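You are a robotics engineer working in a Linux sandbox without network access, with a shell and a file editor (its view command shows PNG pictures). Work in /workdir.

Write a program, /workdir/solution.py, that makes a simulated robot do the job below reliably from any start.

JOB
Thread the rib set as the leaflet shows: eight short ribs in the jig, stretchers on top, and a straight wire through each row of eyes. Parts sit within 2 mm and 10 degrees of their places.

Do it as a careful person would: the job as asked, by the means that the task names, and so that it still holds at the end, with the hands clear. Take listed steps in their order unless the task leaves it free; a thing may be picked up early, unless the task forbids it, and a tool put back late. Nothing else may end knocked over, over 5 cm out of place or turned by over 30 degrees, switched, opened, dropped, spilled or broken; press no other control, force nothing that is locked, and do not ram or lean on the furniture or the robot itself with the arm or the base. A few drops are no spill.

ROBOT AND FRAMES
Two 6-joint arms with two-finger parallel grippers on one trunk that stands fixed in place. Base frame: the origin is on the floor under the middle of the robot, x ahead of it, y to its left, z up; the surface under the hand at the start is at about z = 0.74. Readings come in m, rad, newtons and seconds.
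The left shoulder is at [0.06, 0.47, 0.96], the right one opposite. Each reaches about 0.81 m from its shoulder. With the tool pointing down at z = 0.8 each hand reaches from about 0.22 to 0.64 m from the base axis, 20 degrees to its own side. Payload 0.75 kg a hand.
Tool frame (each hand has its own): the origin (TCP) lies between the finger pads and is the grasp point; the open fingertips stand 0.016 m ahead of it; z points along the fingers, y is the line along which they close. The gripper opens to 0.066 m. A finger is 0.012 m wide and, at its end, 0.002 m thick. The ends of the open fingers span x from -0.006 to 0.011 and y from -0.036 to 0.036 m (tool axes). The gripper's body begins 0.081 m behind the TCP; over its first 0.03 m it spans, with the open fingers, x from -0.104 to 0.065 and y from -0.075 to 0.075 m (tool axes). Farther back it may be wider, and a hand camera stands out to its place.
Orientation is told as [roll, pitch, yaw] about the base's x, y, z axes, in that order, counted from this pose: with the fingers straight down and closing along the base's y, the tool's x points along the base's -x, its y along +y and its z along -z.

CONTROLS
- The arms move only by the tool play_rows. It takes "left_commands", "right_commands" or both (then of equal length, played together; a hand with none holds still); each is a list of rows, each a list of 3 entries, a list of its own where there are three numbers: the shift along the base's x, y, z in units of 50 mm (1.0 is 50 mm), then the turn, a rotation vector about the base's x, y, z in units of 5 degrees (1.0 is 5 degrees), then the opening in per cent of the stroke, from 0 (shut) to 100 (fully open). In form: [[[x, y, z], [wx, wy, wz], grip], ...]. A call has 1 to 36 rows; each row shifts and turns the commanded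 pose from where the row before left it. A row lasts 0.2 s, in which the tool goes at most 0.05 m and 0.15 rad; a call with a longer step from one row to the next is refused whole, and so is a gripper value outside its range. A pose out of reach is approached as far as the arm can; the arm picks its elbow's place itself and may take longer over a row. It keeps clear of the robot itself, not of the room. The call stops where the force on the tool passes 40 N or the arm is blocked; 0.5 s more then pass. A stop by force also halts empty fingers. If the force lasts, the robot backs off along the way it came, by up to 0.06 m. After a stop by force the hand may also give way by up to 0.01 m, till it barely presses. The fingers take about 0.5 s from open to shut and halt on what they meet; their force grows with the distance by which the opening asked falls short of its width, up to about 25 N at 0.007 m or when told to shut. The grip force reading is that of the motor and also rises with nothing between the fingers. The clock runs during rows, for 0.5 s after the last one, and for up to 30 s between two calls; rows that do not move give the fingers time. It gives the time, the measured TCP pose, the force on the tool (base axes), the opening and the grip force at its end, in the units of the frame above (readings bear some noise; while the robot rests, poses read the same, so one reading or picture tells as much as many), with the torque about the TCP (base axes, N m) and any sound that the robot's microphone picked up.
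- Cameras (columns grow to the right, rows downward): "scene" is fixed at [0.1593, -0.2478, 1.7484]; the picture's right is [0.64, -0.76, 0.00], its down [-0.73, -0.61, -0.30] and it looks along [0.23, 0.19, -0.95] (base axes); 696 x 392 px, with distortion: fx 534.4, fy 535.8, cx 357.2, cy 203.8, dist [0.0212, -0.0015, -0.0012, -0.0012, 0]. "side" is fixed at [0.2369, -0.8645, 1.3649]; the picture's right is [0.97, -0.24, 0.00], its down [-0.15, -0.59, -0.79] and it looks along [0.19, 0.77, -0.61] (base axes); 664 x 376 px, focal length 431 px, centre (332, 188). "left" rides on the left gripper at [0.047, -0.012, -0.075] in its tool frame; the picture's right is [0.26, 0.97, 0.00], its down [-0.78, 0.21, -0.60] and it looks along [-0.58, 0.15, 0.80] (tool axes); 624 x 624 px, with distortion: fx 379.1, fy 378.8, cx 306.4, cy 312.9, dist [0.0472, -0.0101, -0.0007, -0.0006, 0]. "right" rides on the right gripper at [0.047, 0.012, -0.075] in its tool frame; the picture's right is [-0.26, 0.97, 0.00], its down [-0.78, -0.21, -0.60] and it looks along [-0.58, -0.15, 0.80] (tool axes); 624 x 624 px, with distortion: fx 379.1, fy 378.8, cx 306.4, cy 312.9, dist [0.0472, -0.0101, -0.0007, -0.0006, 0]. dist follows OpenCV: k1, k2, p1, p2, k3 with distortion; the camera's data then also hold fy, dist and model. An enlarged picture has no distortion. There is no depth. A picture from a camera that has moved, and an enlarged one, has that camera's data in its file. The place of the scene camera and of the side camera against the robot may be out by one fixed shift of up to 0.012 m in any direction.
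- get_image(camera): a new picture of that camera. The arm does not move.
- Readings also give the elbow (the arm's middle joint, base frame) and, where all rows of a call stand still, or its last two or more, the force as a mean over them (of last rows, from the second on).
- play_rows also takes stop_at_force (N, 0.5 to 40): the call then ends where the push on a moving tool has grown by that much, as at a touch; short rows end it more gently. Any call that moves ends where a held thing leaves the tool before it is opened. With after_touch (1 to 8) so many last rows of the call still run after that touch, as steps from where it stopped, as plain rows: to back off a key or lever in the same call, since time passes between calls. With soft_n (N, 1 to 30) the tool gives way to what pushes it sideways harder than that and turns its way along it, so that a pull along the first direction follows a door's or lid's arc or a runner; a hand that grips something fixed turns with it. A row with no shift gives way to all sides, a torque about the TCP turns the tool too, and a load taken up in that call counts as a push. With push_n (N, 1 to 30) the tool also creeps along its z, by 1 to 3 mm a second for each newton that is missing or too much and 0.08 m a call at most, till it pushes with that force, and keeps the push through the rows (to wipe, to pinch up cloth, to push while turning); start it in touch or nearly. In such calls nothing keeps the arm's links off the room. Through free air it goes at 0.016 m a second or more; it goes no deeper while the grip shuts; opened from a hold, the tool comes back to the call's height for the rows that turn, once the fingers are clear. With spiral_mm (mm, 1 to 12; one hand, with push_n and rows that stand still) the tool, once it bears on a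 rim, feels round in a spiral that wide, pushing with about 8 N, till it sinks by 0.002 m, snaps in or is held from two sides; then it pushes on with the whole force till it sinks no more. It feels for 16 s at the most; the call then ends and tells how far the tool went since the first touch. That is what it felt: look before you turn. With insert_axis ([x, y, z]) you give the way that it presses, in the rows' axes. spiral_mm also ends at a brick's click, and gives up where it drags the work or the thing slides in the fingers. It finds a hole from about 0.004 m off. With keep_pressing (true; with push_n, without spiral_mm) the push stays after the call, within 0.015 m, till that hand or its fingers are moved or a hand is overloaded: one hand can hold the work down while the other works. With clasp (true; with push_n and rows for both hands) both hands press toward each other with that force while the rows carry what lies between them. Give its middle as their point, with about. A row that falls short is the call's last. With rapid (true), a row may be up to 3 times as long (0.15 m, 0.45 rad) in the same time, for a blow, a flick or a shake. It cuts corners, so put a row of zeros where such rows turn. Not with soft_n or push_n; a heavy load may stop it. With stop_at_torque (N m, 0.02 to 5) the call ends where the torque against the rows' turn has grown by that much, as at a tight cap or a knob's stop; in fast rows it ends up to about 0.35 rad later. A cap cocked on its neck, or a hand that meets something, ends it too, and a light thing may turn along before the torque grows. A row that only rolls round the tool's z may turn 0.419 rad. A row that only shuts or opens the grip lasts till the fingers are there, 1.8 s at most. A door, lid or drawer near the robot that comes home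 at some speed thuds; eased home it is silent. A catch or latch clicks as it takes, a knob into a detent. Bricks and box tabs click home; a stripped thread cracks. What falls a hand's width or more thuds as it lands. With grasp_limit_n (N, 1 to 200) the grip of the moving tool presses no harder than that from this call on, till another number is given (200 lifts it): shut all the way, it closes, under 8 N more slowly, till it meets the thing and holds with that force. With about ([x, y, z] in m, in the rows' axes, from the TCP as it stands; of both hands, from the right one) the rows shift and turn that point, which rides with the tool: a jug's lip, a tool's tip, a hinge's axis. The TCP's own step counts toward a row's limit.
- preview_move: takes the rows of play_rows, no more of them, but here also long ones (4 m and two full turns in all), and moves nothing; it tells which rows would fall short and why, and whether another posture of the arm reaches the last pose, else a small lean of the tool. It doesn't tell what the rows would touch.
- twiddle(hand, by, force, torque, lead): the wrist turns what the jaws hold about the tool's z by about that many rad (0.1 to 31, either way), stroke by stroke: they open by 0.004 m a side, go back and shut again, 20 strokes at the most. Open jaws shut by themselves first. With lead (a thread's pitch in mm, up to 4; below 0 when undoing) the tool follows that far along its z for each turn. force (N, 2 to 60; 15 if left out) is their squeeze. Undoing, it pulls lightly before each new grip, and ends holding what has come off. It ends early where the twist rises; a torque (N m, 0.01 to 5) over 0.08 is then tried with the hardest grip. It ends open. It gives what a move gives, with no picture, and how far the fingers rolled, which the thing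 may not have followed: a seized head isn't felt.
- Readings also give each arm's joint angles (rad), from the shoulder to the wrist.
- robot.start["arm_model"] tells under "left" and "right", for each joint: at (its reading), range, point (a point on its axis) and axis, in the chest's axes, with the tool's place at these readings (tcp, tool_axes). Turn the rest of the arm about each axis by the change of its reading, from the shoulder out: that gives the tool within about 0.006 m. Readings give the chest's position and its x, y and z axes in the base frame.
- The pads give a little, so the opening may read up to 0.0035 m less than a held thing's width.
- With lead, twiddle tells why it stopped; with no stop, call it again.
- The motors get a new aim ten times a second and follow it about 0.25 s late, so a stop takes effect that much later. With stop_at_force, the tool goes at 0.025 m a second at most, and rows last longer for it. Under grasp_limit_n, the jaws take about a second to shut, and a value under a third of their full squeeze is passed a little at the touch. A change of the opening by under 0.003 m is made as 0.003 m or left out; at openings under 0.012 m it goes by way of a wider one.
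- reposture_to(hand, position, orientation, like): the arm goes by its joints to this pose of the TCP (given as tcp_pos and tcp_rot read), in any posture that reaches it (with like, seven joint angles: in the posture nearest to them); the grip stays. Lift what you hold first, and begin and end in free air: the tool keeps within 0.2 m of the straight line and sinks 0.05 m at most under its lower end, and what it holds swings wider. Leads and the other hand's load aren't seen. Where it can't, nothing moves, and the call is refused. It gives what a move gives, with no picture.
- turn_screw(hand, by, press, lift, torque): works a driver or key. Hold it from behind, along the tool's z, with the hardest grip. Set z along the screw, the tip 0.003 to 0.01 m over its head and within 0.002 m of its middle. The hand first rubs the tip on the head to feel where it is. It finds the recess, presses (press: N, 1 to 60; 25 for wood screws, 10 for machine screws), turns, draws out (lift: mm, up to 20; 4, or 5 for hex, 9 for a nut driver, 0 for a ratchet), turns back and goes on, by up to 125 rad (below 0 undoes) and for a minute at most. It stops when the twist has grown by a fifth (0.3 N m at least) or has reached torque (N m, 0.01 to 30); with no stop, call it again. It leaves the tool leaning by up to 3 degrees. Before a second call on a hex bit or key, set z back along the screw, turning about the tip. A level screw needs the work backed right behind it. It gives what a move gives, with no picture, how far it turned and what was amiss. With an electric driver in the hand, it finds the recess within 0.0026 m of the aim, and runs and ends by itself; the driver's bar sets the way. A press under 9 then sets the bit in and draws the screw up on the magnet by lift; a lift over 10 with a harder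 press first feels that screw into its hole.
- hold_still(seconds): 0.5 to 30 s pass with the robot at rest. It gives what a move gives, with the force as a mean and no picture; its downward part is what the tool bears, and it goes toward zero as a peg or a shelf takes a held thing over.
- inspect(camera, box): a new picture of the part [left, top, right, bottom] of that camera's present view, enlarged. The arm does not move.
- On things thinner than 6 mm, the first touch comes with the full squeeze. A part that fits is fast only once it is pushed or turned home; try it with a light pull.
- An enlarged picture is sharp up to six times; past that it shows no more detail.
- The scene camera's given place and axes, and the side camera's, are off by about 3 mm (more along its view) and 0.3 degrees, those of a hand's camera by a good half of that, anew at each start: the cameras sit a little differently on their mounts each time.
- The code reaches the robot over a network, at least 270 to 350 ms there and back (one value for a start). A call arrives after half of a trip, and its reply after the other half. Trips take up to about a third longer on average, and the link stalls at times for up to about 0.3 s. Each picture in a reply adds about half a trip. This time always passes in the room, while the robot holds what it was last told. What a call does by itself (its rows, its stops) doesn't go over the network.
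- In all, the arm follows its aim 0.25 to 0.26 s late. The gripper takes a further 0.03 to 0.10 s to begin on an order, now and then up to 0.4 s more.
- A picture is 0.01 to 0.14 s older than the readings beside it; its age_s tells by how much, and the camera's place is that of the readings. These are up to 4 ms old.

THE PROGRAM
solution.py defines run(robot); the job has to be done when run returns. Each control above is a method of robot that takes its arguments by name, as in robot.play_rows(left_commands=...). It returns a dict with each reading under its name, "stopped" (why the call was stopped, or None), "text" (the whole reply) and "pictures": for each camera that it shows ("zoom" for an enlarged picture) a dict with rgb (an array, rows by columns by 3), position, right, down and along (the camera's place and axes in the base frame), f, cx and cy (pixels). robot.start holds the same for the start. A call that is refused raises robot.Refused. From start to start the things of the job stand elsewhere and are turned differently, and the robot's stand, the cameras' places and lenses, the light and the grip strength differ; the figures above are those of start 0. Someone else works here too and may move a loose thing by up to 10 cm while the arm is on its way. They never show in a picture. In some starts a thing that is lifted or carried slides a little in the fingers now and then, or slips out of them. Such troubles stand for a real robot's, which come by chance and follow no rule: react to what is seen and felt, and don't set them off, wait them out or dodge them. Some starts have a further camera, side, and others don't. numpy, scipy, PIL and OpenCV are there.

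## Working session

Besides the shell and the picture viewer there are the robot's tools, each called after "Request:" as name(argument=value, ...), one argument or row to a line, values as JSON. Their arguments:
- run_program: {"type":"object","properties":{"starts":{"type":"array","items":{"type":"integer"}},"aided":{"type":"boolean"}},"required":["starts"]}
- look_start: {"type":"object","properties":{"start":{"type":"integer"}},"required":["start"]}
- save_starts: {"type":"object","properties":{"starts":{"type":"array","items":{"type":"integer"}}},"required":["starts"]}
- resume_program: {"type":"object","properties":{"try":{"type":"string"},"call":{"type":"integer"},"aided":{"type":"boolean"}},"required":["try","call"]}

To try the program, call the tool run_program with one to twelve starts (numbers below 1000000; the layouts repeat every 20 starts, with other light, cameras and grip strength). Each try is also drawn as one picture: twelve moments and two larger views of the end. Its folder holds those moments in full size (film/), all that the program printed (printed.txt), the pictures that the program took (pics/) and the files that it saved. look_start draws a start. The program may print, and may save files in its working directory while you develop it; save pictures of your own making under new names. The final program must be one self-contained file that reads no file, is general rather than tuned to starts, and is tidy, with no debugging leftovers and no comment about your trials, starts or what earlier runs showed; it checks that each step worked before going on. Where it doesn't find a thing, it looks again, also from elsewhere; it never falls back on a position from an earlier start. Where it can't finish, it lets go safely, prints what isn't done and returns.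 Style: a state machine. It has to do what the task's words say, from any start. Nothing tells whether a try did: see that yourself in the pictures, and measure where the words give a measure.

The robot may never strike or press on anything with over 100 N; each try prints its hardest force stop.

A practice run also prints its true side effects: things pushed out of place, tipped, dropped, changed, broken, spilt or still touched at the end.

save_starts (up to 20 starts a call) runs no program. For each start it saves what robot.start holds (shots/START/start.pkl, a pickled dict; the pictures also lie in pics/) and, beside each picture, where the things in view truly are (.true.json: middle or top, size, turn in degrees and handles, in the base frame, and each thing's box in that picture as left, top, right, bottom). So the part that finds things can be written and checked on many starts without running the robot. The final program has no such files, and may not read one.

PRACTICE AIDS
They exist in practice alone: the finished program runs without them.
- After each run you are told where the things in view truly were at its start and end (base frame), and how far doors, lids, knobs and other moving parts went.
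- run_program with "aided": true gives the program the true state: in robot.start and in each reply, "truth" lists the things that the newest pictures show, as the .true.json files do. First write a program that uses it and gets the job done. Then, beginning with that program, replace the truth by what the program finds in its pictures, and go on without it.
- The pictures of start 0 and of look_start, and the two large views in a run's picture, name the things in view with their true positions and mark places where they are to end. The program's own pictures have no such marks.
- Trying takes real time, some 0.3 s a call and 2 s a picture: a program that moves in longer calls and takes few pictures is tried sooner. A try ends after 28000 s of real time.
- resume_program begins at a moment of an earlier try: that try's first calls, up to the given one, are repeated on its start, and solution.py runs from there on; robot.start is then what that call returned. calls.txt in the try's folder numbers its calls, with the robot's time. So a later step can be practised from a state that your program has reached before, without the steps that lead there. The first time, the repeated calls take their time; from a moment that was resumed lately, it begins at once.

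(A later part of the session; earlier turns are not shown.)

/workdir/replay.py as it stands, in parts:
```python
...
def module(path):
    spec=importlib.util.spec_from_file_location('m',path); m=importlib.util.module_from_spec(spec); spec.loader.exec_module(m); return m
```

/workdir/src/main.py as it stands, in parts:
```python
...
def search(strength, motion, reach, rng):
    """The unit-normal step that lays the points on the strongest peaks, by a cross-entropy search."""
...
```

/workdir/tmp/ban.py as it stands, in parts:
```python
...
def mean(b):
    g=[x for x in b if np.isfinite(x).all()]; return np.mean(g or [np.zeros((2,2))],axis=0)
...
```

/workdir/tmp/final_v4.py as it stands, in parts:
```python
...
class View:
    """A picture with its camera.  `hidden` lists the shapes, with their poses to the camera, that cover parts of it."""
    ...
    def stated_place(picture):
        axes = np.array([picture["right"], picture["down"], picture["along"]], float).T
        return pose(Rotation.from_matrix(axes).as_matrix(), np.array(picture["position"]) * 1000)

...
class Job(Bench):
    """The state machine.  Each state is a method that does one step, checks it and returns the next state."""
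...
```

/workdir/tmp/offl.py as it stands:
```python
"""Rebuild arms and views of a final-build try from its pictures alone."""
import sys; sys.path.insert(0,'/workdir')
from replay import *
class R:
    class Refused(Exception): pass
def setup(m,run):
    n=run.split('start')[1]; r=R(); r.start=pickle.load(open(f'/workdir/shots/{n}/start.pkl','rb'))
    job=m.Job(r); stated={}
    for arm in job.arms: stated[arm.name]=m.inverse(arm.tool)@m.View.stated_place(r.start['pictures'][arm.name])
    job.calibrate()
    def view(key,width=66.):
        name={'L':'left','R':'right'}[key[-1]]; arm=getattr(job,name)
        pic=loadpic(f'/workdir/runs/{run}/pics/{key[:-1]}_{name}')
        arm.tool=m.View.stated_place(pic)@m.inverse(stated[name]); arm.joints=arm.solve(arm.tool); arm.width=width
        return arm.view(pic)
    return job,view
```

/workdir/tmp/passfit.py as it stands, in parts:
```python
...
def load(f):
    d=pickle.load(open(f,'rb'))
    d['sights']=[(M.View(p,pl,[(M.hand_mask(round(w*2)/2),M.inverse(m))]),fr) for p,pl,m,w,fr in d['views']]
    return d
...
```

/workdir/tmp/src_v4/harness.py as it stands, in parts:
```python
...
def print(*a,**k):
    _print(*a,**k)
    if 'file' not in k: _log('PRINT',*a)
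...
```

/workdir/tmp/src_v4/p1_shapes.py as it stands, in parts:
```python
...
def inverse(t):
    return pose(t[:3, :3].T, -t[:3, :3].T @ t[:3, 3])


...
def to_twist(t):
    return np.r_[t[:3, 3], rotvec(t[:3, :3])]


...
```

Request:
run_program(
  starts=[421821,542932,575235,498528],
)

```text
start 421821: the program ran to its end; ended at 931 s after 361 calls; force stops 0; side effects: none; picture: runs/048_start421821/film.png
truly, at the start (base frame, m): threading jig middle [0.41, -0.015, 0.756], turned -90.0 degrees; short black rib middle [0.407, 0.329, 0.764], turned -90.0 degrees; short black rib middle [0.407, 0.305, 0.764], turned -90.0 degrees; short black rib middle [0.413, 0.281, 0.764], turned 90.0 degrees; short black rib middle [0.407, 0.257, 0.764], turned -90.0 degrees; short black rib middle [0.407, 0.233, 0.764], turned -90.0 degrees; short black rib middle [0.413, 0.209, 0.764], turned 90.0 degrees; short black rib middle [0.407, 0.185, 0.764], turned -90.0 degrees; short black rib middle [0.407, 0.161, 0.764], turned -90.0 degrees; straight wire middle [0.433, -0.326, 0.759], turned -74.0 degrees; straight wire middle [0.398, -0.335, 0.759], turned -74.0 degrees; long rib holder middle [0.41, 0.245, 0.754], turned -90.0 degrees; wire holder middle [0.415, -0.33, 0.75], turned -74.0 degrees; red cloth middle [0.743, 0.395, 0.761], its own corners [[0.693, 0.501, 0.755], [0.747, 0.432, 0.741], [0.676, 0.246, 0.741], [0.781, 0.447, 0.741]], 27% lying open; rib set leaflet middle [0.739, -0.079, 0.873], turned -86.0 degrees
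truly, at the end (base frame, m): threading jig middle [0.41, -0.015, 0.756], turned -90.0 degrees; short black rib middle [0.407, -0.004, 0.765], turned -90.0 degrees; short black rib middle [0.407, 0.062, 0.765], turned -90.0 degrees; short black rib middle [0.407, -0.092, 0.765], turned -90.0 degrees; short black rib middle [0.406, 0.018, 0.765], turned -90.0 degrees; short black rib middle [0.406, -0.026, 0.765], turned -90.0 degrees; short black rib middle [0.406, 0.04, 0.765], turned -90.0 degrees; short black rib middle [0.407, -0.07, 0.765], turned -90.0 degrees; short black rib middle [0.407, -0.048, 0.765], turned -90.0 degrees; straight wire middle [0.545, -0.015, 0.762], turned -90.0 degrees; straight wire middle [0.295, -0.015, 0.767], turned -90.0 degrees; wire holder middle [0.411, -0.332, 0.75], turned -75.0 degrees; long rib holder middle [0.41, 0.245, 0.754], turned -90.0 degrees; red rosette middle [0.435, -0.825, 0.76], turned -90.0 degrees
calls 361 time 930.4 real 1036

start 542932: the program ran to its end; ended at 949 s after 369 calls; force stops 0; side effects: none; picture: runs/048_start542932/film.png
truly, at the start (base frame, m): threading jig middle [0.41, -0.115, 0.756], turned -90.0 degrees; short black rib middle [0.411, 0.232, 0.764], turned -88.0 degrees; short black rib middle [0.411, 0.208, 0.764], turned -88.0 degrees; short black rib middle [0.419, 0.184, 0.764], turned 92.0 degrees; short black rib middle [0.413, 0.16, 0.764], turned -88.0 degrees; short black rib middle [0.414, 0.136, 0.764], turned -88.0 degrees; short black rib middle [0.421, 0.112, 0.764], turned 92.0 degrees; short black rib middle [0.415, 0.088, 0.764], turned -88.0 degrees; short black rib middle [0.416, 0.064, 0.764], turned -88.0 degrees; straight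 wire middle [0.455, -0.405, 0.759], turned -126.0 degrees; straight wire middle [0.426, -0.384, 0.759], turned -126.0 degrees; long rib holder middle [0.417, 0.148, 0.754], turned -88.0 degrees; wire holder middle [0.441, -0.394, 0.75], turned -126.0 degrees; rib set leaflet middle [0.74, -0.157, 0.873], turned -82.0 degrees
truly, at the end (base frame, m): threading jig middle [0.41, -0.115, 0.756], turned -90.0 degrees; short black rib middle [0.407, -0.148, 0.765], turned -90.0 degrees; short black rib middle [0.407, -0.17, 0.765], turned -90.0 degrees; short black rib middle [0.407, -0.082, 0.765], turned -90.0 degrees; short black rib middle [0.407, -0.038, 0.765], turned -90.0 degrees; short black rib middle [0.407, -0.104, 0.765], turned -90.0 degrees; short black rib middle [0.407, -0.192, 0.765], turned -90.0 degrees; short black rib middle [0.407, -0.06, 0.765], turned -90.0 degrees; short black rib middle [0.407, -0.126, 0.765], turned -90.0 degrees; straight wire middle [0.295, -0.115, 0.767], turned 90.0 degrees; straight wire middle [0.545, -0.116, 0.762], turned 90.0 degrees; wire holder middle [0.441, -0.394, 0.75], turned -126.0 degrees; long rib holder middle [0.417, 0.149, 0.754], turned -89.0 degrees
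calls 369 time 948.5 real 1090

start 575235: the program ran to its end; ended at 949 s after 363 calls; force stops 0; side effects: none; picture: runs/048_start575235/film.png
truly, at the start (base frame, m): threading jig middle [0.46, -0.015, 0.756], turned -90.0 degrees; short black rib middle [0.457, 0.329, 0.764], turned -90.0 degrees; short black rib middle [0.457, 0.305, 0.764], turned -90.0 degrees; short black rib middle [0.463, 0.281, 0.764], turned 90.0 degrees; short black rib middle [0.457, 0.257, 0.764], turned -90.0 degrees; short black rib middle [0.457, 0.233, 0.764], turned -90.0 degrees; short black rib middle [0.463, 0.209, 0.764], turned 90.0 degrees; short black rib middle [0.457, 0.185, 0.764], turned -90.0 degrees; short black rib middle [0.457, 0.161, 0.764], turned -90.0 degrees; straight wire middle [0.486, -0.29, 0.759], turned -92.0 degrees; straight wire middle [0.45, -0.288, 0.759], turned -92.0 degrees; long rib holder middle [0.46, 0.245, 0.754], turned -90.0 degrees; wire holder middle [0.468, -0.289, 0.75], turned -92.0 degrees
truly, at the end (base frame, m): threading jig middle [0.46, -0.015, 0.756], turned -90.0 degrees; short black rib middle [0.457, -0.07, 0.765], turned -90.0 degrees; short black rib middle [0.457, 0.018, 0.765], turned -90.0 degrees; short black rib middle [0.457, 0.062, 0.765], turned -90.0 degrees; short black rib middle [0.456, 0.04, 0.765], turned -90.0 degrees; short black rib middle [0.457, -0.004, 0.765], turned -90.0 degrees; short black rib middle [0.457, -0.092, 0.765], turned -90.0 degrees; short black rib middle [0.457, -0.026, 0.765], turned -90.0 degrees; short black rib middle [0.457, -0.048, 0.765], turned -90.0 degrees; straight wire middle [0.345, -0.016, 0.767], turned 90.0 degrees;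 straight wire middle [0.595, -0.016, 0.762], turned 90.0 degrees; wire holder middle [0.467, -0.289, 0.75], turned -92.0 degrees; long rib holder middle [0.46, 0.247, 0.754], turned -90.0 degrees
calls 363 time 949.1 real 1056

start 498528: the program ran to its end; ended at 956 s after 360 calls; force stops 0; side effects: none; picture: runs/048_start498528/film.png
truly, at the start (base frame, m): threading jig middle [0.479, 0.038, 0.756], turned -102.0 degrees; short black rib middle [0.457, 0.379, 0.764], turned -90.0 degrees; short black rib middle [0.457, 0.355, 0.764], turned -90.0 degrees; short black rib middle [0.463, 0.331, 0.764], turned 90.0 degrees; short black rib middle [0.457, 0.307, 0.764], turned -90.0 degrees; short black rib middle [0.457, 0.283, 0.764], turned -90.0 degrees; short black rib middle [0.463, 0.259, 0.764], turned 90.0 degrees; short black rib middle [0.457, 0.235, 0.764], turned -90.0 degrees; short black rib middle [0.457, 0.211, 0.764], turned -90.0 degrees; straight wire middle [0.519, -0.264, 0.759], turned -68.0 degrees; straight wire middle [0.486, -0.277, 0.759], turned -68.0 degrees; long rib holder middle [0.46, 0.295, 0.754], turned -90.0 degrees; wire holder middle [0.503, -0.27, 0.75], turned -68.0 degrees
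truly, at the end (base frame, m): threading jig middle [0.479, 0.038, 0.756], turned -102.0 degrees; short black rib middle [0.483, 0.071, 0.765], turned -102.0 degrees; short black rib middle [0.478, 0.049, 0.765], turned -102.0 degrees; short black rib middle [0.487, 0.092, 0.765], turned -102.0 degrees; short black rib middle [0.474, 0.028, 0.765], turned -102.0 degrees; short black rib middle [0.461, -0.037, 0.765], turned -102.0 degrees; short black rib middle [0.491, 0.114, 0.765], turned -101.0 degrees; short black rib middle [0.469, 0.007, 0.765], turned -102.0 degrees; short black rib middle [0.465, -0.015, 0.765], turned -102.0 degrees; straight wire middle [0.612, 0.012, 0.762], turned -102.0 degrees; straight wire middle [0.366, 0.062, 0.767], turned -101.0 degrees; long rib holder middle [0.46, 0.303, 0.754], turned -92.0 degrees; wire holder middle [0.502, -0.271, 0.75], turned -68.0 degrees; red rosette middle [0.485, -0.775, 0.76], turned -90.0 degrees
Setback: the jig is not where it was.
Setback: the jig is not where it was.
calls 360 time 955.7 real 1057
```

```bash
cd /workdir && grep -n "PRINT" -B22 -A3 runs/048_start498528/log.txt | cut -c1-190
```

```text
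595- 152  407.5   move l at [396. 224. 784.] miss [-0.13 -0.20 -0.19 |0.0 0.0 0.0] q [-0.69  0.47  1.91  0.19  0.67 -0.85]
596- 152  407.5 STATE lay_rib slot 6 [('l', -66, 10)] real 411
597- 152  407.5   doubt l jig 0.3
598- 153  411.6   rows l 16 w 1.6 ff 31.8 F [0.8, -0.7, 2.7] 
599- 153  411.6   travel l at [407.   5. 802.] miss [-0.06 0.26 -0.05 |2.6 -0.2 -3.6] q [-0.97  0.94  0.93  0.13  1.19 -0.86]
600- 154  411.6   fit RIB n 42 share 0.78 weak 0.62 [-0.00 0.85 1.41 |10.4 -3.3 9.2] sd [1.00 0.39 1.93 |15.3 18.8 4.4]
601- 154  411.6   load in jig [-114.96  -55.35   50.71  135.02  -52.25   50.75] roll -0.2
602- 154  411.6   fit 98 n 218 share 0.66 weak 0.46 [0.17 -0.02 0.17 |-1.0 -0.8 -0.6] sd [0.05 0.07 0.18 |1.2 1.4 0.6]
603- 154  411.6   sight jig ok
604- 155  414.2   rows l 5 w 1.6 ff 32.4 F [-2.0, 3.6, 0.5] 
605- 155  414.2   move l at [406.   6. 784.] miss [1.34 1.09 1.68 |-6.1 5.8 2.0] q [-0.97  0.97  0.93  0.13  1.17 -0.85]
606- 156  415.5   rows l 2 w 1.6 ff 32.1 F [-0.2, 0.5, -1.3] 
607- 156  415.5   move l at [407.   6. 784.] miss [1.03 1.76 0.93 |-7.0 3.0 -5.0] q [-0.97  0.97  0.94  0.14  1.17 -0.86]
608- 157  416.8   rows l 2 w 1.6 ff 32.6 F [-2.7, 3.2, -0.3] 
609- 157  416.8   move l at [407.   5. 785.] miss [0.20 0.68 0.72 |-3.1 -1.0 -5.1] q [-0.97  0.97  0.94  0.14  1.16 -0.86]
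610- 158  419.3   rows l 8 w 1.6 ff 32.1 F [-3.7, 6.8, 3.9] 
611- 158  419.3   move l at [408.   4. 772.] miss [-0.43 0.01 0.07 |-1.9 -1.1 1.8] q [-0.97  0.99  0.93  0.14  1.14 -0.85]
612- 159  419.3   fit RIB n 28 share 0.92 weak 0.85 [0.00 0.29 1.07 |31.5 -1.3 -0.1] sd [1.00 0.45 2.04 |15.8 19.3 5.2]
613- 159  419.3   load in jig [-114.58  -54.88   22.08  135.42  -55.3    22.31] roll 0.1
614- 159  419.3   fit 98 n 396 share 0.54 weak 0.43 [0.11 -0.01 -0.54 |-0.0 0.8 0.3] sd [0.04 0.05 0.12 |0.9 0.9 0.4]
615- 159  419.3   fit 98 n 396 share 0.54 weak 0.43 [0.11 -0.01 -0.54 |-0.0 0.8 0.3] sd [0.04 0.05 0.12 |0.9 0.9 0.4]
616- 159  419.3   sight jig FAILED
617: 159  419.3 PRINT Setback: the jig is not where it was.
618- 159  419.3 STATE recover slot 6 [('l', -66, 10)] real 427
619- 160  425.7   rows l 23 w 1.6 ff 31.9 F [3.9, -1.5, 1.0] 
620- 160  425.7   travel l at [290. 472. 959.] miss [0.00 1.50 0.60 |-4.0 -3.0 -0.0] q [ 0.   -0.37  2.29  0.    1.22  0.  ]
--
628- 163  438.5   travel r at [ 289. -469.  961.] miss [0.70 1.00 -1.40 |2.0 -3.0 0.0] q [ 0.01 -0.37  2.28 -0.    1.23  0.01]
629- 164  444.0   rows l 23 w 1.6 ff 32.6 F [0.6, -1.4, 1.8] 
630- 164  444.0   travel l at [407.   4. 800.] miss [0.49 -0.71 -1.05 |2.9 2.6 2.3] q [-0.97  0.95  0.93  0.13  1.19 -0.84]
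631- 165  444.0   fit RIB n 40 share 0.77 weak 0.63 [0.00 0.62 0.64 |8.6 -1.2 7.4] sd [1.00 0.40 1.95 |15.4 18.9 4.5]
632- 165  444.0   load in jig [-115.63  -56.     51.09  134.36  -54.82   50.45] roll -0.1
633- 165  444.0   fit 98 n 227 share 0.67 weak 0.47 [0.00 -0.02 -0.07 |-1.2 0.2 -0.5] sd [0.05 0.07 0.18 |1.2 1.4 0.6]
634- 165  444.0   sight jig ok
635- 166  446.6   rows l 5 w 1.6 ff 32.2 F [1.3, -2.1, 1.1] 
636- 166  446.6   move l at [406.   5. 781.] miss [1.91 0.46 2.33 |0.5 2.6 1.7] q [-0.97  0.97  0.95  0.13  1.15 -0.84]
637- 167  447.9   rows l 2 w 1.6 ff 31.8 F [-0.7, 1.8, 0.3] 
638- 167  447.9   move l at [407.   5. 782.] miss [1.06 0.62 1.95 |-6.5 3.6 1.7] q [-0.97  0.98  0.93  0.14  1.16 -0.84]
639- 168  449.2   rows l 2 w 1.6 ff 32.3 F [2.3, -4.6, -2.2] 
640- 168  449.2   move l at [407.   5. 782.] miss [0.92 0.64 1.67 |-6.5 3.6 1.7] q [-0.97  0.97  0.93  0.14  1.16 -0.84]
641- 169  450.5   rows l 2 w 1.6 ff 32.4 F [4.5, -8.2, -1.6] 
642- 169  450.5   move l at [408.   4. 784.] miss [-0.25 -0.56 0.09 |2.2 -1.4 -0.4] q [-0.97  0.97  0.94  0.13  1.15 -0.84]
643- 170  452.9   rows l 8 w 1.6 ff 31.8 F [-0.3, -0.3, 3.9] 
644- 170  452.9   move l at [408.   5. 773.] miss [-0.34 0.60 -1.91 |0.3 -3.2 -0.5] q [-0.97  0.99  0.95  0.14  1.13 -0.85]
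645- 171  452.9   fit RIB n 28 share 0.89 weak 0.84 [-0.00 0.08 0.43 |31.0 0.1 -1.7] sd [1.00 0.45 2.06 |15.9 19.3 5.2]
646- 171  452.9   load in jig [-114.96  -54.4    23.4   135.04  -54.76   24.16] roll -0.0
647- 171  452.9   fit 98 n 399 share 0.55 weak 0.42 [-0.09 0.42 0.14 |0.9 0.4 0.6] sd [0.04 0.05 0.14 |0.9 1.1 0.4]
648- 171  452.9   fit 98 n 400 share 0.55 weak 0.42 [-0.10 0.42 0.14 |0.9 0.4 0.6] sd [0.04 0.05 0.14 |0.9 1.1 0.4]
649- 171  452.9   sight jig FAILED
650: 171  452.9 PRINT Setback: the jig is not where it was.
651- 171  452.9 STATE recover slot 6 [('l', -66, 10)] real 467
652- 172  459.4   rows l 23 w 1.6 ff 32.0 F [3.3, -1.0, 0.3] 
653- 172  459.4   travel l at [290. 468. 959.] miss [-0.10 -1.70 0.70 |-4.0 1.0 -2.0] q [-0.01 -0.37  2.28  0.    1.22 -0.01]
```

```bash
cd /workdir && python3 - <<'E'
import cv2,numpy as np
d='runs/048_start498528/'
cv2.imwrite('tmp/s4.png',np.hstack([cv2.imread(d+f'o{n:04d}_l.jpg') for n in (154,159,171)]))
E
cat > tmp/shares.py <<'E'
import glob,re,sys,numpy as np,collections
rows=[]
for f in sorted(glob.glob('runs/*/log.txt')):
    if int(f.split('/')[1][:3])<int(sys.argv[1]): continue
    state=None; last=None
    for l in open(f):
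        if 'STATE' in l: state=l.split('STATE')[1].split()[0]
        m=re.search(r'fit (\w+) n (\d+) share ([\d.]+) weak ([\d.]+) \[([^|]*)\|',l)
        if m: last=(int(m[2]),float(m[3]),float(m[4]),np.abs(np.array(m[5].split(),float)).max())
        if ' sight ' in l and last: rows.append((f.split('/')[1],l.split()[0],state,' '.join(l.split()[3:-1]),l.split()[-1],*last))
print(len({r[0] for r in rows}),'tries')
g=collections.defaultdict(list)
for r in rows: g[r[2],r[3]].append(r)
for k,v in g.items():
    s=np.array([r[6] for r in v]); w=np.array([r[7] for r in v])
    print(k,len(v),'failed',sum(r[4]!='ok' for r in v),'share',np.percentile(s,[0,1,5,50]).round(2),'weak',np.percentile(w,[0,1,5,50]).round(2))
for r in [r for r in rows if r[4]!='ok'][:40]: print(r)
E
python3 tmp/shares.py 19
```

```text
56 tries
('calibrate', 'jig') 30 failed 0 share [0.68 0.68 0.68 0.74] weak [0.53 0.53 0.53 0.63]
('calibrate', 'wire holder') 3229 failed 0 share [0.71 0.81 0.86 0.91] weak [0.39 0.47 0.54 0.77]
(None, 'wire holder') 25 failed 1 share [0.77 0.77 0.79 0.89] weak [0.25 0.3  0.47 0.7 ]
('lift_wire', 'wire holder') 2 failed 2 share [0.61 0.61 0.63 0.8 ] weak [0.   0.01 0.05 0.48]
('survey', 'jig') 200 failed 0 share [0.61 0.64 0.66 0.79] weak [0.35 0.37 0.42 0.69]
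('survey', 'rib holder') 47 failed 1 share [0.71 0.71 0.74 0.87] weak [0.32 0.35 0.49 0.75]
('take_rib', 'rib holder') 355 failed 4 share [0.51 0.55 0.66 0.83] weak [0.05 0.1  0.23 0.46]
('lay_rib', 'jig') 366 failed 5 share [0.54 0.56 0.64 0.79] weak [0.18 0.31 0.42 0.64]
('check_rib', 'jig') 352 failed 0 share [0.64 0.64 0.68 0.8 ] weak [0.37 0.39 0.46 0.73]
('pass_rib', 'jig') 204 failed 2 share [0.52 0.56 0.69 0.83] weak [0.31 0.4  0.51 0.71]
('recover', 'jig') 5 failed 0 share [0.72 0.72 0.73 0.84] weak [0.61 0.61 0.61 0.75]
('recover', 'rib holder') 3 failed 2 share [0.32 0.32 0.32 0.36] weak [0.05 0.05 0.06 0.17]
('take_wire', 'wire holder') 213 failed 1 share [0.22 0.72 0.76 0.9 ] weak [0.02 0.38 0.58 0.82]
('feed_wire', 'jig') 43 failed 0 share [0.65 0.65 0.67 0.79] weak [0.41 0.44 0.49 0.63]
('check_wire', 'jig') 326 failed 0 share [0.59 0.63 0.66 0.75] weak [0.26 0.44 0.51 0.65]
('push_wire', 'jig') 237 failed 0 share [0.62 0.62 0.66 0.78] weak [0.42 0.47 0.53 0.67]
('026_start1012', '1', None, 'wire holder', 'FAILED', 72, 0.99, 0.99, np.float64(6.83))
('026_start1012', '4', 'lift_wire', 'wire holder', 'FAILED', 79, 0.99, 0.95, np.float64(8.01))
('026_start1012', '6', 'lift_wire', 'wire holder', 'FAILED', 83, 0.61, 0.0, np.float64(10.82))
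('028_start1012', '124', 'take_rib', 'rib holder', 'FAILED', 155, 0.52, 0.05, np.float64(9.29))
('028_start1012', '128', 'lay_rib', 'jig', 'FAILED', 32, 0.81, 0.67, np.float64(0.56))
('028_start1012', '134', 'lay_rib', 'jig', 'FAILED', 34, 0.83, 0.68, np.float64(0.71))
('028_start1012', '140', 'lay_rib', 'jig', 'FAILED', 33, 0.81, 0.63, np.float64(0.59))
('028_start1012', '146', 'recover', 'rib holder', 'FAILED', 129, 0.36, 0.05, np.float64(10.77))
('028_start1012', '150', 'recover', 'rib holder', 'FAILED', 106, 0.32, 0.17, np.float64(1.53))
('028_start1012', '173', 'take_rib', 'rib holder', 'FAILED', 163, 0.54, 0.05, np.float64(10.04))
('028_start22', '162', 'pass_rib', 'jig', 'FAILED', 357, 0.52, 0.38, np.float64(0.4))
('028_start22', '191', 'take_rib', 'rib holder', 'FAILED', 37, 0.86, 0.55, np.float64(0.72))
('028_start22', '202', 'pass_rib', 'jig', 'FAILED', 378, 0.55, 0.41, np.float64(0.08))
('028_start37', '8', 'survey', 'rib holder', 'FAILED', 158, 0.76, 0.32, np.float64(8.47))
('029_start1012', '127', 'take_rib', 'rib holder', 'FAILED', 152, 0.51, 0.05, np.float64(9.12))
('048_start421821', '201', 'take_wire', 'wire holder', 'FAILED', 245, 0.22, 0.02, np.float64(13.86))
('048_start498528', '159', 'lay_rib', 'jig', 'FAILED', 396, 0.54, 0.43, np.float64(0.54))
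('048_start498528', '171', 'lay_rib', 'jig', 'FAILED', 400, 0.55, 0.42, np.float64(0.42))
```

View /workdir/tmp/s4.png

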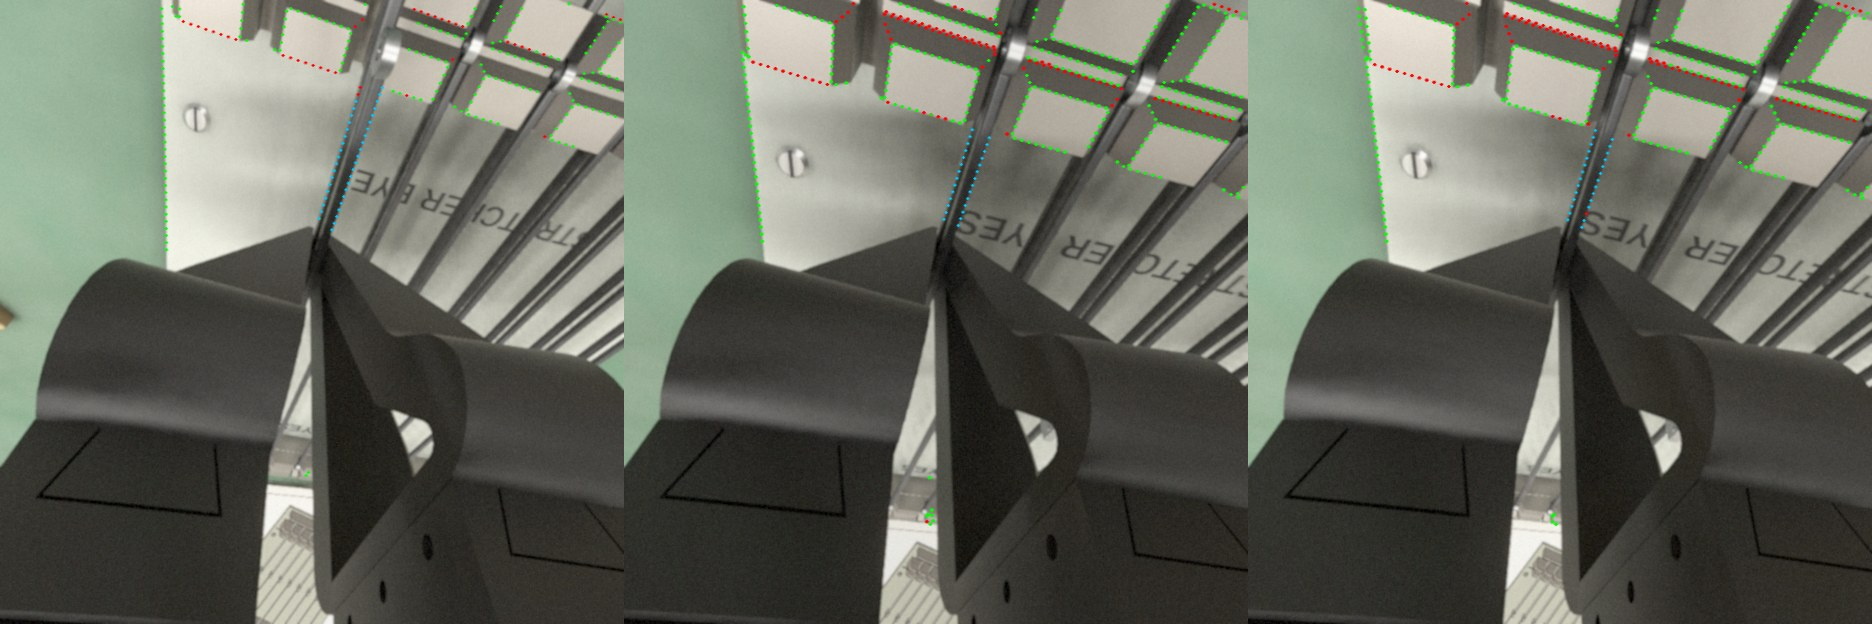

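```bash
cd /workdir && python3 - <<'E'
import cv2,numpy as np
d='runs/046_start575235/pics/'
ims=[]
for n in (141,146,167,173,177,184):
    im=cv2.imread(d+f'{n}_left.png')[:312]; im=np.clip(255*(im/255.)**.5,0,255).astype(np.uint8); im=cv2.resize(im,None,fx=1.5,fy=1.5); cv2.putText(im,str(n),(8,26),0,.8,(0,255,255),2); ims.append(im)
cv2.imwrite('tmp/s4.png',np.vstack([np.hstack(ims[i:i+2]) for i in (0,2,4)]))
E
grep -n "STATE lay_rib slot 5" -A32 runs/048_start575235/log.txt | cut -c1-170 | grep -v "rows"
```

```text
536: 132  353.1 STATE lay_rib slot 5 [('l', -65, 35)] real 360
537- 132  353.1   doubt l jig 0.9
539- 133  357.3   travel l at [396. -48. 800.] miss [0.06 1.73 -0.05 |-2.2 5.0 7.1] q [-1.17  1.    0.95  0.68  1.04 -1.54]
540- 134  357.3   fit RIB n 44 share 0.86 weak 0.76 [-0.00 0.30 0.99 |91.1 -4.4 -4.9] sd [1.00 0.35 1.69 |19.1 16.6 3.7]
541- 134  357.3   load in jig [-115.21  -30.74   50.41  134.77  -33.11   49.15] roll 0.3
542- 134  357.3   fit 98 n 120 share 0.82 weak 0.64 [0.15 -0.75 0.95 |-1.7 -0.5 -0.4] sd [0.10 0.10 0.27 |1.5 2.2 0.9]
543- 134  357.3   sight jig ok
545- 135  359.9   move l at [396. -49. 784.] miss [0.36 0.84 0.38 |-3.0 -1.4 0.5] q [-1.17  1.03  0.93  0.69  1.03 -1.57]
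547- 136  362.5   move l at [398. -51. 774.] miss [-2.52 -0.77 -1.03 |4.0 -6.3 3.7] q [-1.17  1.06  0.93  0.71  1.01 -1.59]
548- 137  362.5   fit RIB n 18 share 0.83 weak 0.78 [0.00 0.24 1.06 |96.9 -9.4 -5.0] sd [1.00 0.51 1.83 |22.2 18.5 6.4]
549- 137  362.5   load in jig [-113.44  -33.07   23.66  136.54  -35.58   25.33] roll -0.0
550- 137  362.5   fit 98 n 312 share 0.74 weak 0.65 [-0.20 -0.25 0.07 |-0.7 4.1 -0.2] sd [0.05 0.07 0.15 |0.7 1.3 0.5]
551- 137  362.5   sight jig ok
552- 137  362.5   DOWN 5 False [ 1.62 -0.02  1.93  1.6  -2.24  3.81]
554- 138  364.9   move l at [395. -50. 784.] miss [0.98 0.54 0.11 |-2.1 -3.3 -0.9] q [-1.18  1.04  0.93  0.69  1.03 -1.58]
556- 139  367.5   move l at [398. -51. 774.] miss [-2.53 -0.39 -0.77 |-1.0 -3.5 -4.4] q [-1.17  1.06  0.91  0.7   1.02 -1.59]
557- 140  367.5   fit RIB n 16 share 0.81 weak 0.78 [-0.00 0.14 0.85 |102.5 -9.2 -6.6] sd [1.00 0.54 1.86 |22.6 18.6 6.8]
558- 140  367.5   load in jig [-113.33  -33.08   23.41  136.67  -33.68   24.28] roll -0.1
559- 140  367.5   fit 98 n 309 share 0.76 weak 0.68 [-0.16 0.19 -0.54 |0.4 2.8 0.8] sd [0.05 0.07 0.15 |0.6 1.2 0.5]
560- 140  367.5   sight jig ok
561- 140  367.5   DOWN 5 True [ 1.7  -0.21  2.16  1.7  -0.89  3.13]
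564- 142  371.3   move l at [397. -50. 787.] miss [0.40 0.93 0.65 |3.2 -2.9 1.8] q [-1.17  1.03  0.93  0.69  1.02 -1.58]
565- 142  371.3 STATE check_rib slot 5 [('l', -65, 35)] real 385
567- 143  378.6   travel l at [440. 108. 896.] miss [0.67 1.21 -0.18 |-6.1 5.3 -1.9] q [-0.73  0.45  1.52 -0.12  0.84  1.89]
568- 144  378.6   fit 98 n 359 share 0.71 weak 0.62 [0.45 0.19 0.24 |0.9 -1.1 -1.2] sd [0.07 0.08 0.07 |1.1 0.9 0.8]
```

View /workdir/tmp/s4.png

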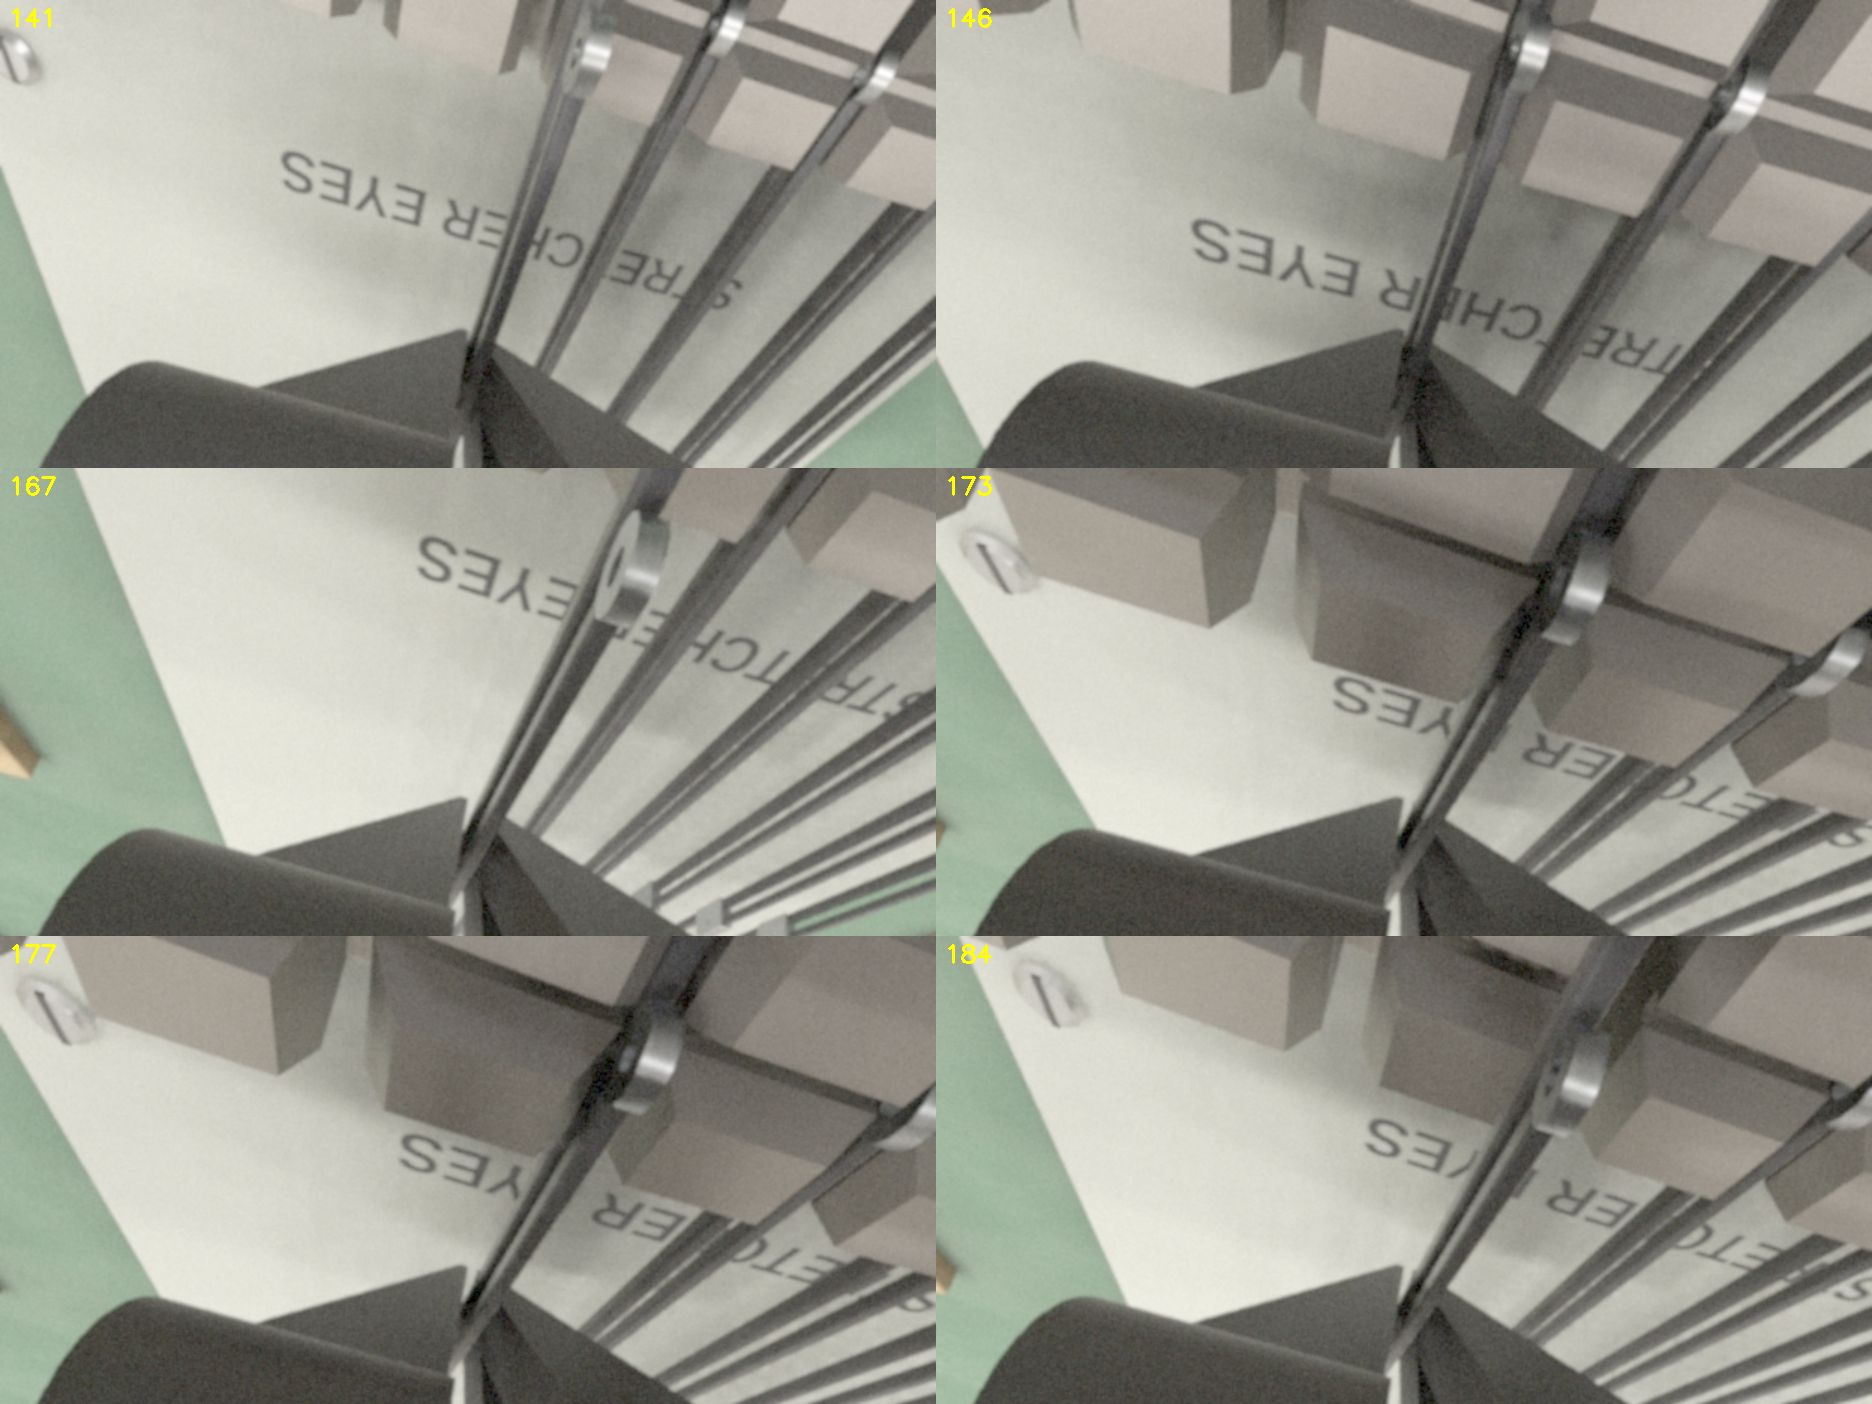

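```bash
cd /workdir && cat > tmp/leans.py <<'E'
import glob,re,sys,numpy as np,collections
np.set_printoptions(suppress=True,precision=1,linewidth=170)
g=collections.defaultdict(list)
for f in sorted(glob.glob('runs/*/log.txt')):
    if int(f.split('/')[1][:3])<int(sys.argv[1]): continue
    cur=None
    for l in open(f):
        if 'STATE' in l:
            cur=None
            m=re.search(r"STATE lay_rib slot (\d) \[\('(\w)', (-?\d+), (-?\d+)\)\]",l)
            if m: cur=dict(run=f.split('/')[1],n=l.split()[0],slot=m[1],arm=m[2],downs=[],miss=[],F=[]); g[int(m[4])].append(cur)
        if cur is None: continue
        m=re.search(r'move \w at .* miss \[([^|]*)\|([^\]]*)\] q \[(.*)\]',l)
        if m: lastmiss=np.array((m[1]+' '+m[2]).split(),float); q=np.array(m[3].split(),float)
        m=re.search(r' F (\[.*?\])',l)
        if m: F=eval(m[1])
        m=re.search(r'DOWN \d (\w+) \[(.*)\]',l)
        if m: cur['downs'].append((m[1],np.array(m[2].split(),float))); cur['miss'].append(lastmiss); cur['F'].append(F); cur['q']=q
for k in sorted(g):
    v=[c for c in g[k] if c['downs']]
    print(k,len(v),'repeats',sum(len(c['downs'])>1 for c in v),'miss',np.mean([c['miss'][0] for c in v],0),'down',np.mean([c['downs'][0][1] for c in v],0),'sd',np.std([c['downs'][0][1] for c in v],0))
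for k in sorted(g):
    for c in g[k]:
        if c['downs'] and (len(c['downs'])>1 or k==35): print(k,c['run'],c['n'],c['arm'],c['slot'],[d[0][0] for d in c['downs']],c['downs'][0][1],c['miss'][0][:3],c['F'][0])
E
python3 tmp/leans.py 19
```

```text
-20 4 repeats 0 miss [-0.2 -0.2 -0.6 -0.5  0.8 -1.4] down [ 0.6 -0.2  0.9  0.6 -0.3  0.8] sd [0.5 0.2 0.6 0.5 0.4 1.3]
-15 6 repeats 1 miss [ 0.1 -0.1 -1.8  0.4 -2.1  1.7] down [ 0.5  0.1  1.7  0.5 -0.8  2.2] sd [0.7 0.4 1.3 0.7 0.5 1.4]
-10 1 repeats 0 miss [-0.2  0.1  0.1 -7.6  0.2 -1.7] down [ 0.1  0.2 -0.2  0.1 -0.4 -0.1] sd [0. 0. 0. 0. 0. 0.]
-5 9 repeats 0 miss [-0.2 -0.3 -0.7  0.1 -0.4 -0.2] down [ 0.3 -0.2  0.6  0.3 -0.8  0.9] sd [0.4 0.2 0.6 0.4 0.4 0.8]
0 16 repeats 0 miss [-0.3 -0.1 -0.4 -0.4 -1.3  0.3] down [ 0.2  0.   0.3  0.2 -0.4  0.4] sd [0.3 0.3 0.6 0.3 0.5 0.6]
5 18 repeats 1 miss [-0.4 -0.1 -0.8  0.6 -0.7  0.1] down [ 0.3 -0.1  0.7  0.3 -0.4  0.9] sd [0.6 0.3 0.9 0.6 0.5 1.4]
10 26 repeats 0 miss [-0.4 -0.1 -1.3  0.5 -1.   0.4] down [ 0.1 -0.   0.8  0.1 -0.2  1. ] sd [0.7 0.3 0.8 0.7 0.7 1.1]
15 19 repeats 1 miss [-0.8 -0.  -0.9  0.6 -1.4  1.2] down [0.5 0.  1.  0.5 0.  1.3] sd [0.7 0.3 0.9 0.7 0.9 1.1]
20 5 repeats 0 miss [-0.4 -0.1 -0.8 -0.4 -0.9  1.9] down [ 0.1 -0.1  1.   0.1 -0.7  1.3] sd [0.6 0.2 0.4 0.6 0.7 1. ]
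25 56 repeats 1 miss [-0.8  0.1 -0.8 -1.  -1.4  1.4] down [0.5 0.  0.6 0.5 0.2 0.9] sd [0.7 0.4 0.8 0.7 0.6 1.3]
30 3 repeats 0 miss [-0.3 -0.1 -0.3  2.3 -1.6  2.9] down [ 0.1 -0.1 -0.1  0.1  0.4  0.1] sd [0.2 0.3 0.2 0.2 0.4 0.3]
35 13 repeats 3 miss [-1.9 -0.5 -1.6  1.7 -2.5  0.2] down [ 0.7 -0.2  2.2  0.6 -1.3  2.8] sd [0.7 0.4 2.1 0.7 1.7 2.7]
-15 048_start575235 19 l 0 ['F', 'T'] [ 1.7 -0.5  4.   1.7 -1.7  4.8] [-0.5 -0.8 -4.4] [-0.8, 3.0, 1.9]
5 048_start498528 128 l 5 ['F', 'T'] [ 2.4 -0.4  3.5  2.4  0.4  5.4] [-2.3 -0.1 -3.2] [-0.3, 0.9, 1.6]
15 028_start77154 157 r 5 ['F', 'T'] [ 1.6  0.4 -0.4  1.5  2.6  0.5] [-1.8  0.7 -0.4] [0.1, 0.3, 3.0]
25 048_start575235 168 r 6 ['F', 'T'] [2.  0.3 2.2 2.  1.1 4.6] [-2.6  0.6 -1.3] [-2.6, -3.8, 3.2]
35 028_start26 43 l 1 ['T'] [ 0.1 -0.2  2.3  0.1 -1.2  2.4] [-0.9 -0.6 -1.9] [-1.3, 3.3, 2.4]
35 028_start26 239 r 7 ['T'] [0.6 0.3 0.1 0.6 0.2 0.9] [-1.3  0.6 -0.3] [-1.9, -2.4, 4.0]
35 028_start31 83 l 3 ['T'] [ 1.2 -0.3  3.4  1.2 -1.1  4. ] [-2.9 -0.2 -2.1] [-2.1, 4.9, 3.1]
35 028_start37 73 l 2 ['F', 'T'] [ 1.4 -1.1  8.2  1.4 -5.6 10. ] [-5.7 -2.  -5.9] [-1.8, 5.8, 8.1]
35 028_start46 42 l 1 ['T'] [ 1.4 -0.2  3.   1.4 -1.   3.5] [-2.9 -0.5 -1.9] [-1.8, 3.6, 2.3]
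35 028_start46 209 r 6 ['T'] [ 0.   0.2  0.5  0.  -0.1  0.1] [-0.5  0.1 -0.7] [-2.2, -2.8, 2.8]
35 028_start66 42 l 1 ['T'] [-0.2 -0.2  1.7 -0.2 -0.4  1.5] [-0.8 -0.9 -1.5] [-1.8, 5.4, 2.3]
35 028_start66 233 r 7 ['T'] [ 0.1 -0.   0.2  0.1  0.8  0.6] [-0.2  0.1 -0.3] [-4.1, -1.9, 3.7]
35 029_start29 148 l 6 ['T'] [-0.5 -0.1  0.5 -0.5 -0.9  0.1] [-0.1 -0.2 -0.6] [-1.2, 5.8, 2.2]
35 029_start86 41 l 1 ['F', 'T'] [ 1.3 -0.7  3.2  1.2 -3.2  5.4] [-3.3 -1.3 -2.4] [-2.3, 3.1, 3.8]
35 029_start86 230 r 7 ['T'] [0.4 0.3 0.7 0.4 0.4 0.8] [-0.7  0.2 -0.4] [-4.1, -1.9, 3.9]
35 048_start421821 148 l 6 ['T'] [ 1.1 -0.3  2.7  1.1 -1.9  3.7] [-2.6 -0.4 -1.8] [-2.4, 4.8, 3.0]
35 048_start575235 132 l 5 ['F', 'T'] [ 1.6 -0.   1.9  1.6 -2.2  3.8] [-2.5 -0.8 -1. ] [-2.6, 5.7, 3.0]
```

```bash
cd /workdir && sed -n 1,20p src/p1_shapes.py; sed -n 82,100p src/p1_shapes.py; cat tmp/ed1.py | head -20; cd tmp && python3 - <<'E'
from offl import *
m=module('/workdir/tmp/final_v4.py')
np.set_printoptions(suppress=True,precision=3)
for n in (421821, 542932, 575235, 498528):
    r=R(); r.start=pickle.load(open(f'/workdir/shots/{n}/start.pkl','rb')); job=m.Job(r)
    for arm in job.arms: print(n,arm.name,m.to_twist(m.inverse(arm.mount)@m.inverse(arm.tool)@m.View.stated_place(r.start['pictures'][arm.name])))
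E
ls -d /workdir/runs/*/ | wc -l; for r in $(ls /workdir/runs | cut -c1-3 | sort -u); do echo -n "$r:$(ls -d /workdir/runs/${r}_* | wc -l) "; done
```

```text
"""Threads the rib set: eight ribs into the jig, then a wire through each row of eyes.

Lengths are in mm and poses are 4 x 4 matrices.  The hand cameras fit edge models of the jig, the holders and the
parts; from these fits the program learns how far each arm's readings lie from the truth, and from its own moves how
far each arm trails its command.  The class Job at the end is the state machine.
"""
import contextlib
import functools
import itertools

import cv2
import numpy as np
from scipy.linalg import block_diag, cho_factor, cho_solve, eigh
from scipy.ndimage import gaussian_filter1d, maximum_filter1d
from scipy.optimize import linear_sum_assignment
from scipy.spatial import ConvexHull
from scipy.spatial.transform import Rotation


# ---------------------------------------------------------------------------------------------------------- poses
# --------------------------------------------------------------------------------------------------------- shapes
# The jig and the holders have their origin on the table under their middle, and x along the parts that they hold.
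# A rib has its origin on the rod's axis at the joint, x toward the top eye and z toward the stretcher.

TABLE = 740.5
JIG_SLOTS = (3.5 - np.arange(8)) * 22.0         # from the left to the right
RACK_SLOTS = (3.5 - np.arange(8)) * 24.0
WIRE_SLOTS = (18.0, -18.0)
JIG_SEAT, RACK_SEAT, WIRE_SEAT = 21.45, 20.7, 17.9
COMBS = ((135.0, 26.46), (-115.0, 32.0))        # x and top of the comb for the top eyes and for the stretcher eyes
COMB_END, GROOVE_DEPTH = 96.0, 5.75
RIB_TIP, RIB_EYE, STRETCHER_EYE, STRETCHER_HEIGHT = -144.8, 135.0, -115.3, 5.45
WIRE_END, WIRE_RADIUS = 110.0, 0.6
PAD_MIDDLE, FINGER_END = 3.5, 16.7              # along the tool's x and z
FINGER_THICKNESS, FINGER_SLOPE = 1.74, 24.1     # at its end, and of its outer face in degrees

NOTHING, PLATE, COMB, FINGER, WOOD, ROD, MASK = range(7)     # stuffs; a mask covers edges but has none


import re
def sub(path,*pairs):
    s=open(path).read()
    for a,b in zip(pairs[::2],pairs[1::2]):
        assert s.count(a)==1,(path,s.count(a),a)
        s=s.replace(a,b)
    open(path,'w').write(s)
421821 left [-0.775  0.311 -1.149 -0.     0.     0.001]
421821 right [ 0.682 -1.209  0.395  0.001 -0.001  0.002]
542932 left [-0.62   0.762 -0.943 -0.     0.001  0.   ]
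542932 right [ 0.034 -1.551  0.312 -0.001  0.     0.001]
575235 left [-0.646  0.508 -1.338  0.    -0.001  0.001]
575235 right [ 0.091 -0.772  0.75   0.001 -0.001 -0.   ]
498528 left [-0.531  0.245 -1.121 -0.     0.     0.   ]
498528 right [ 0.445 -0.951  0.375 -0.    -0.001  0.   ]
232
002:1 003:1 004:1 005:3 006:1 007:1 008:1 009:1 010:12 011:12 012:12 013:12 014:1 015:12 016:12 017:12 018:12 019:1 020:1 021:1 022:1 023:1 024:8 026:1 027:1 028:10 029:8 030:1 031:8 032:2 033:7 034:1 035:5 036:12 039:12 040:12 044:8 045:10 046:10 048:4 
```

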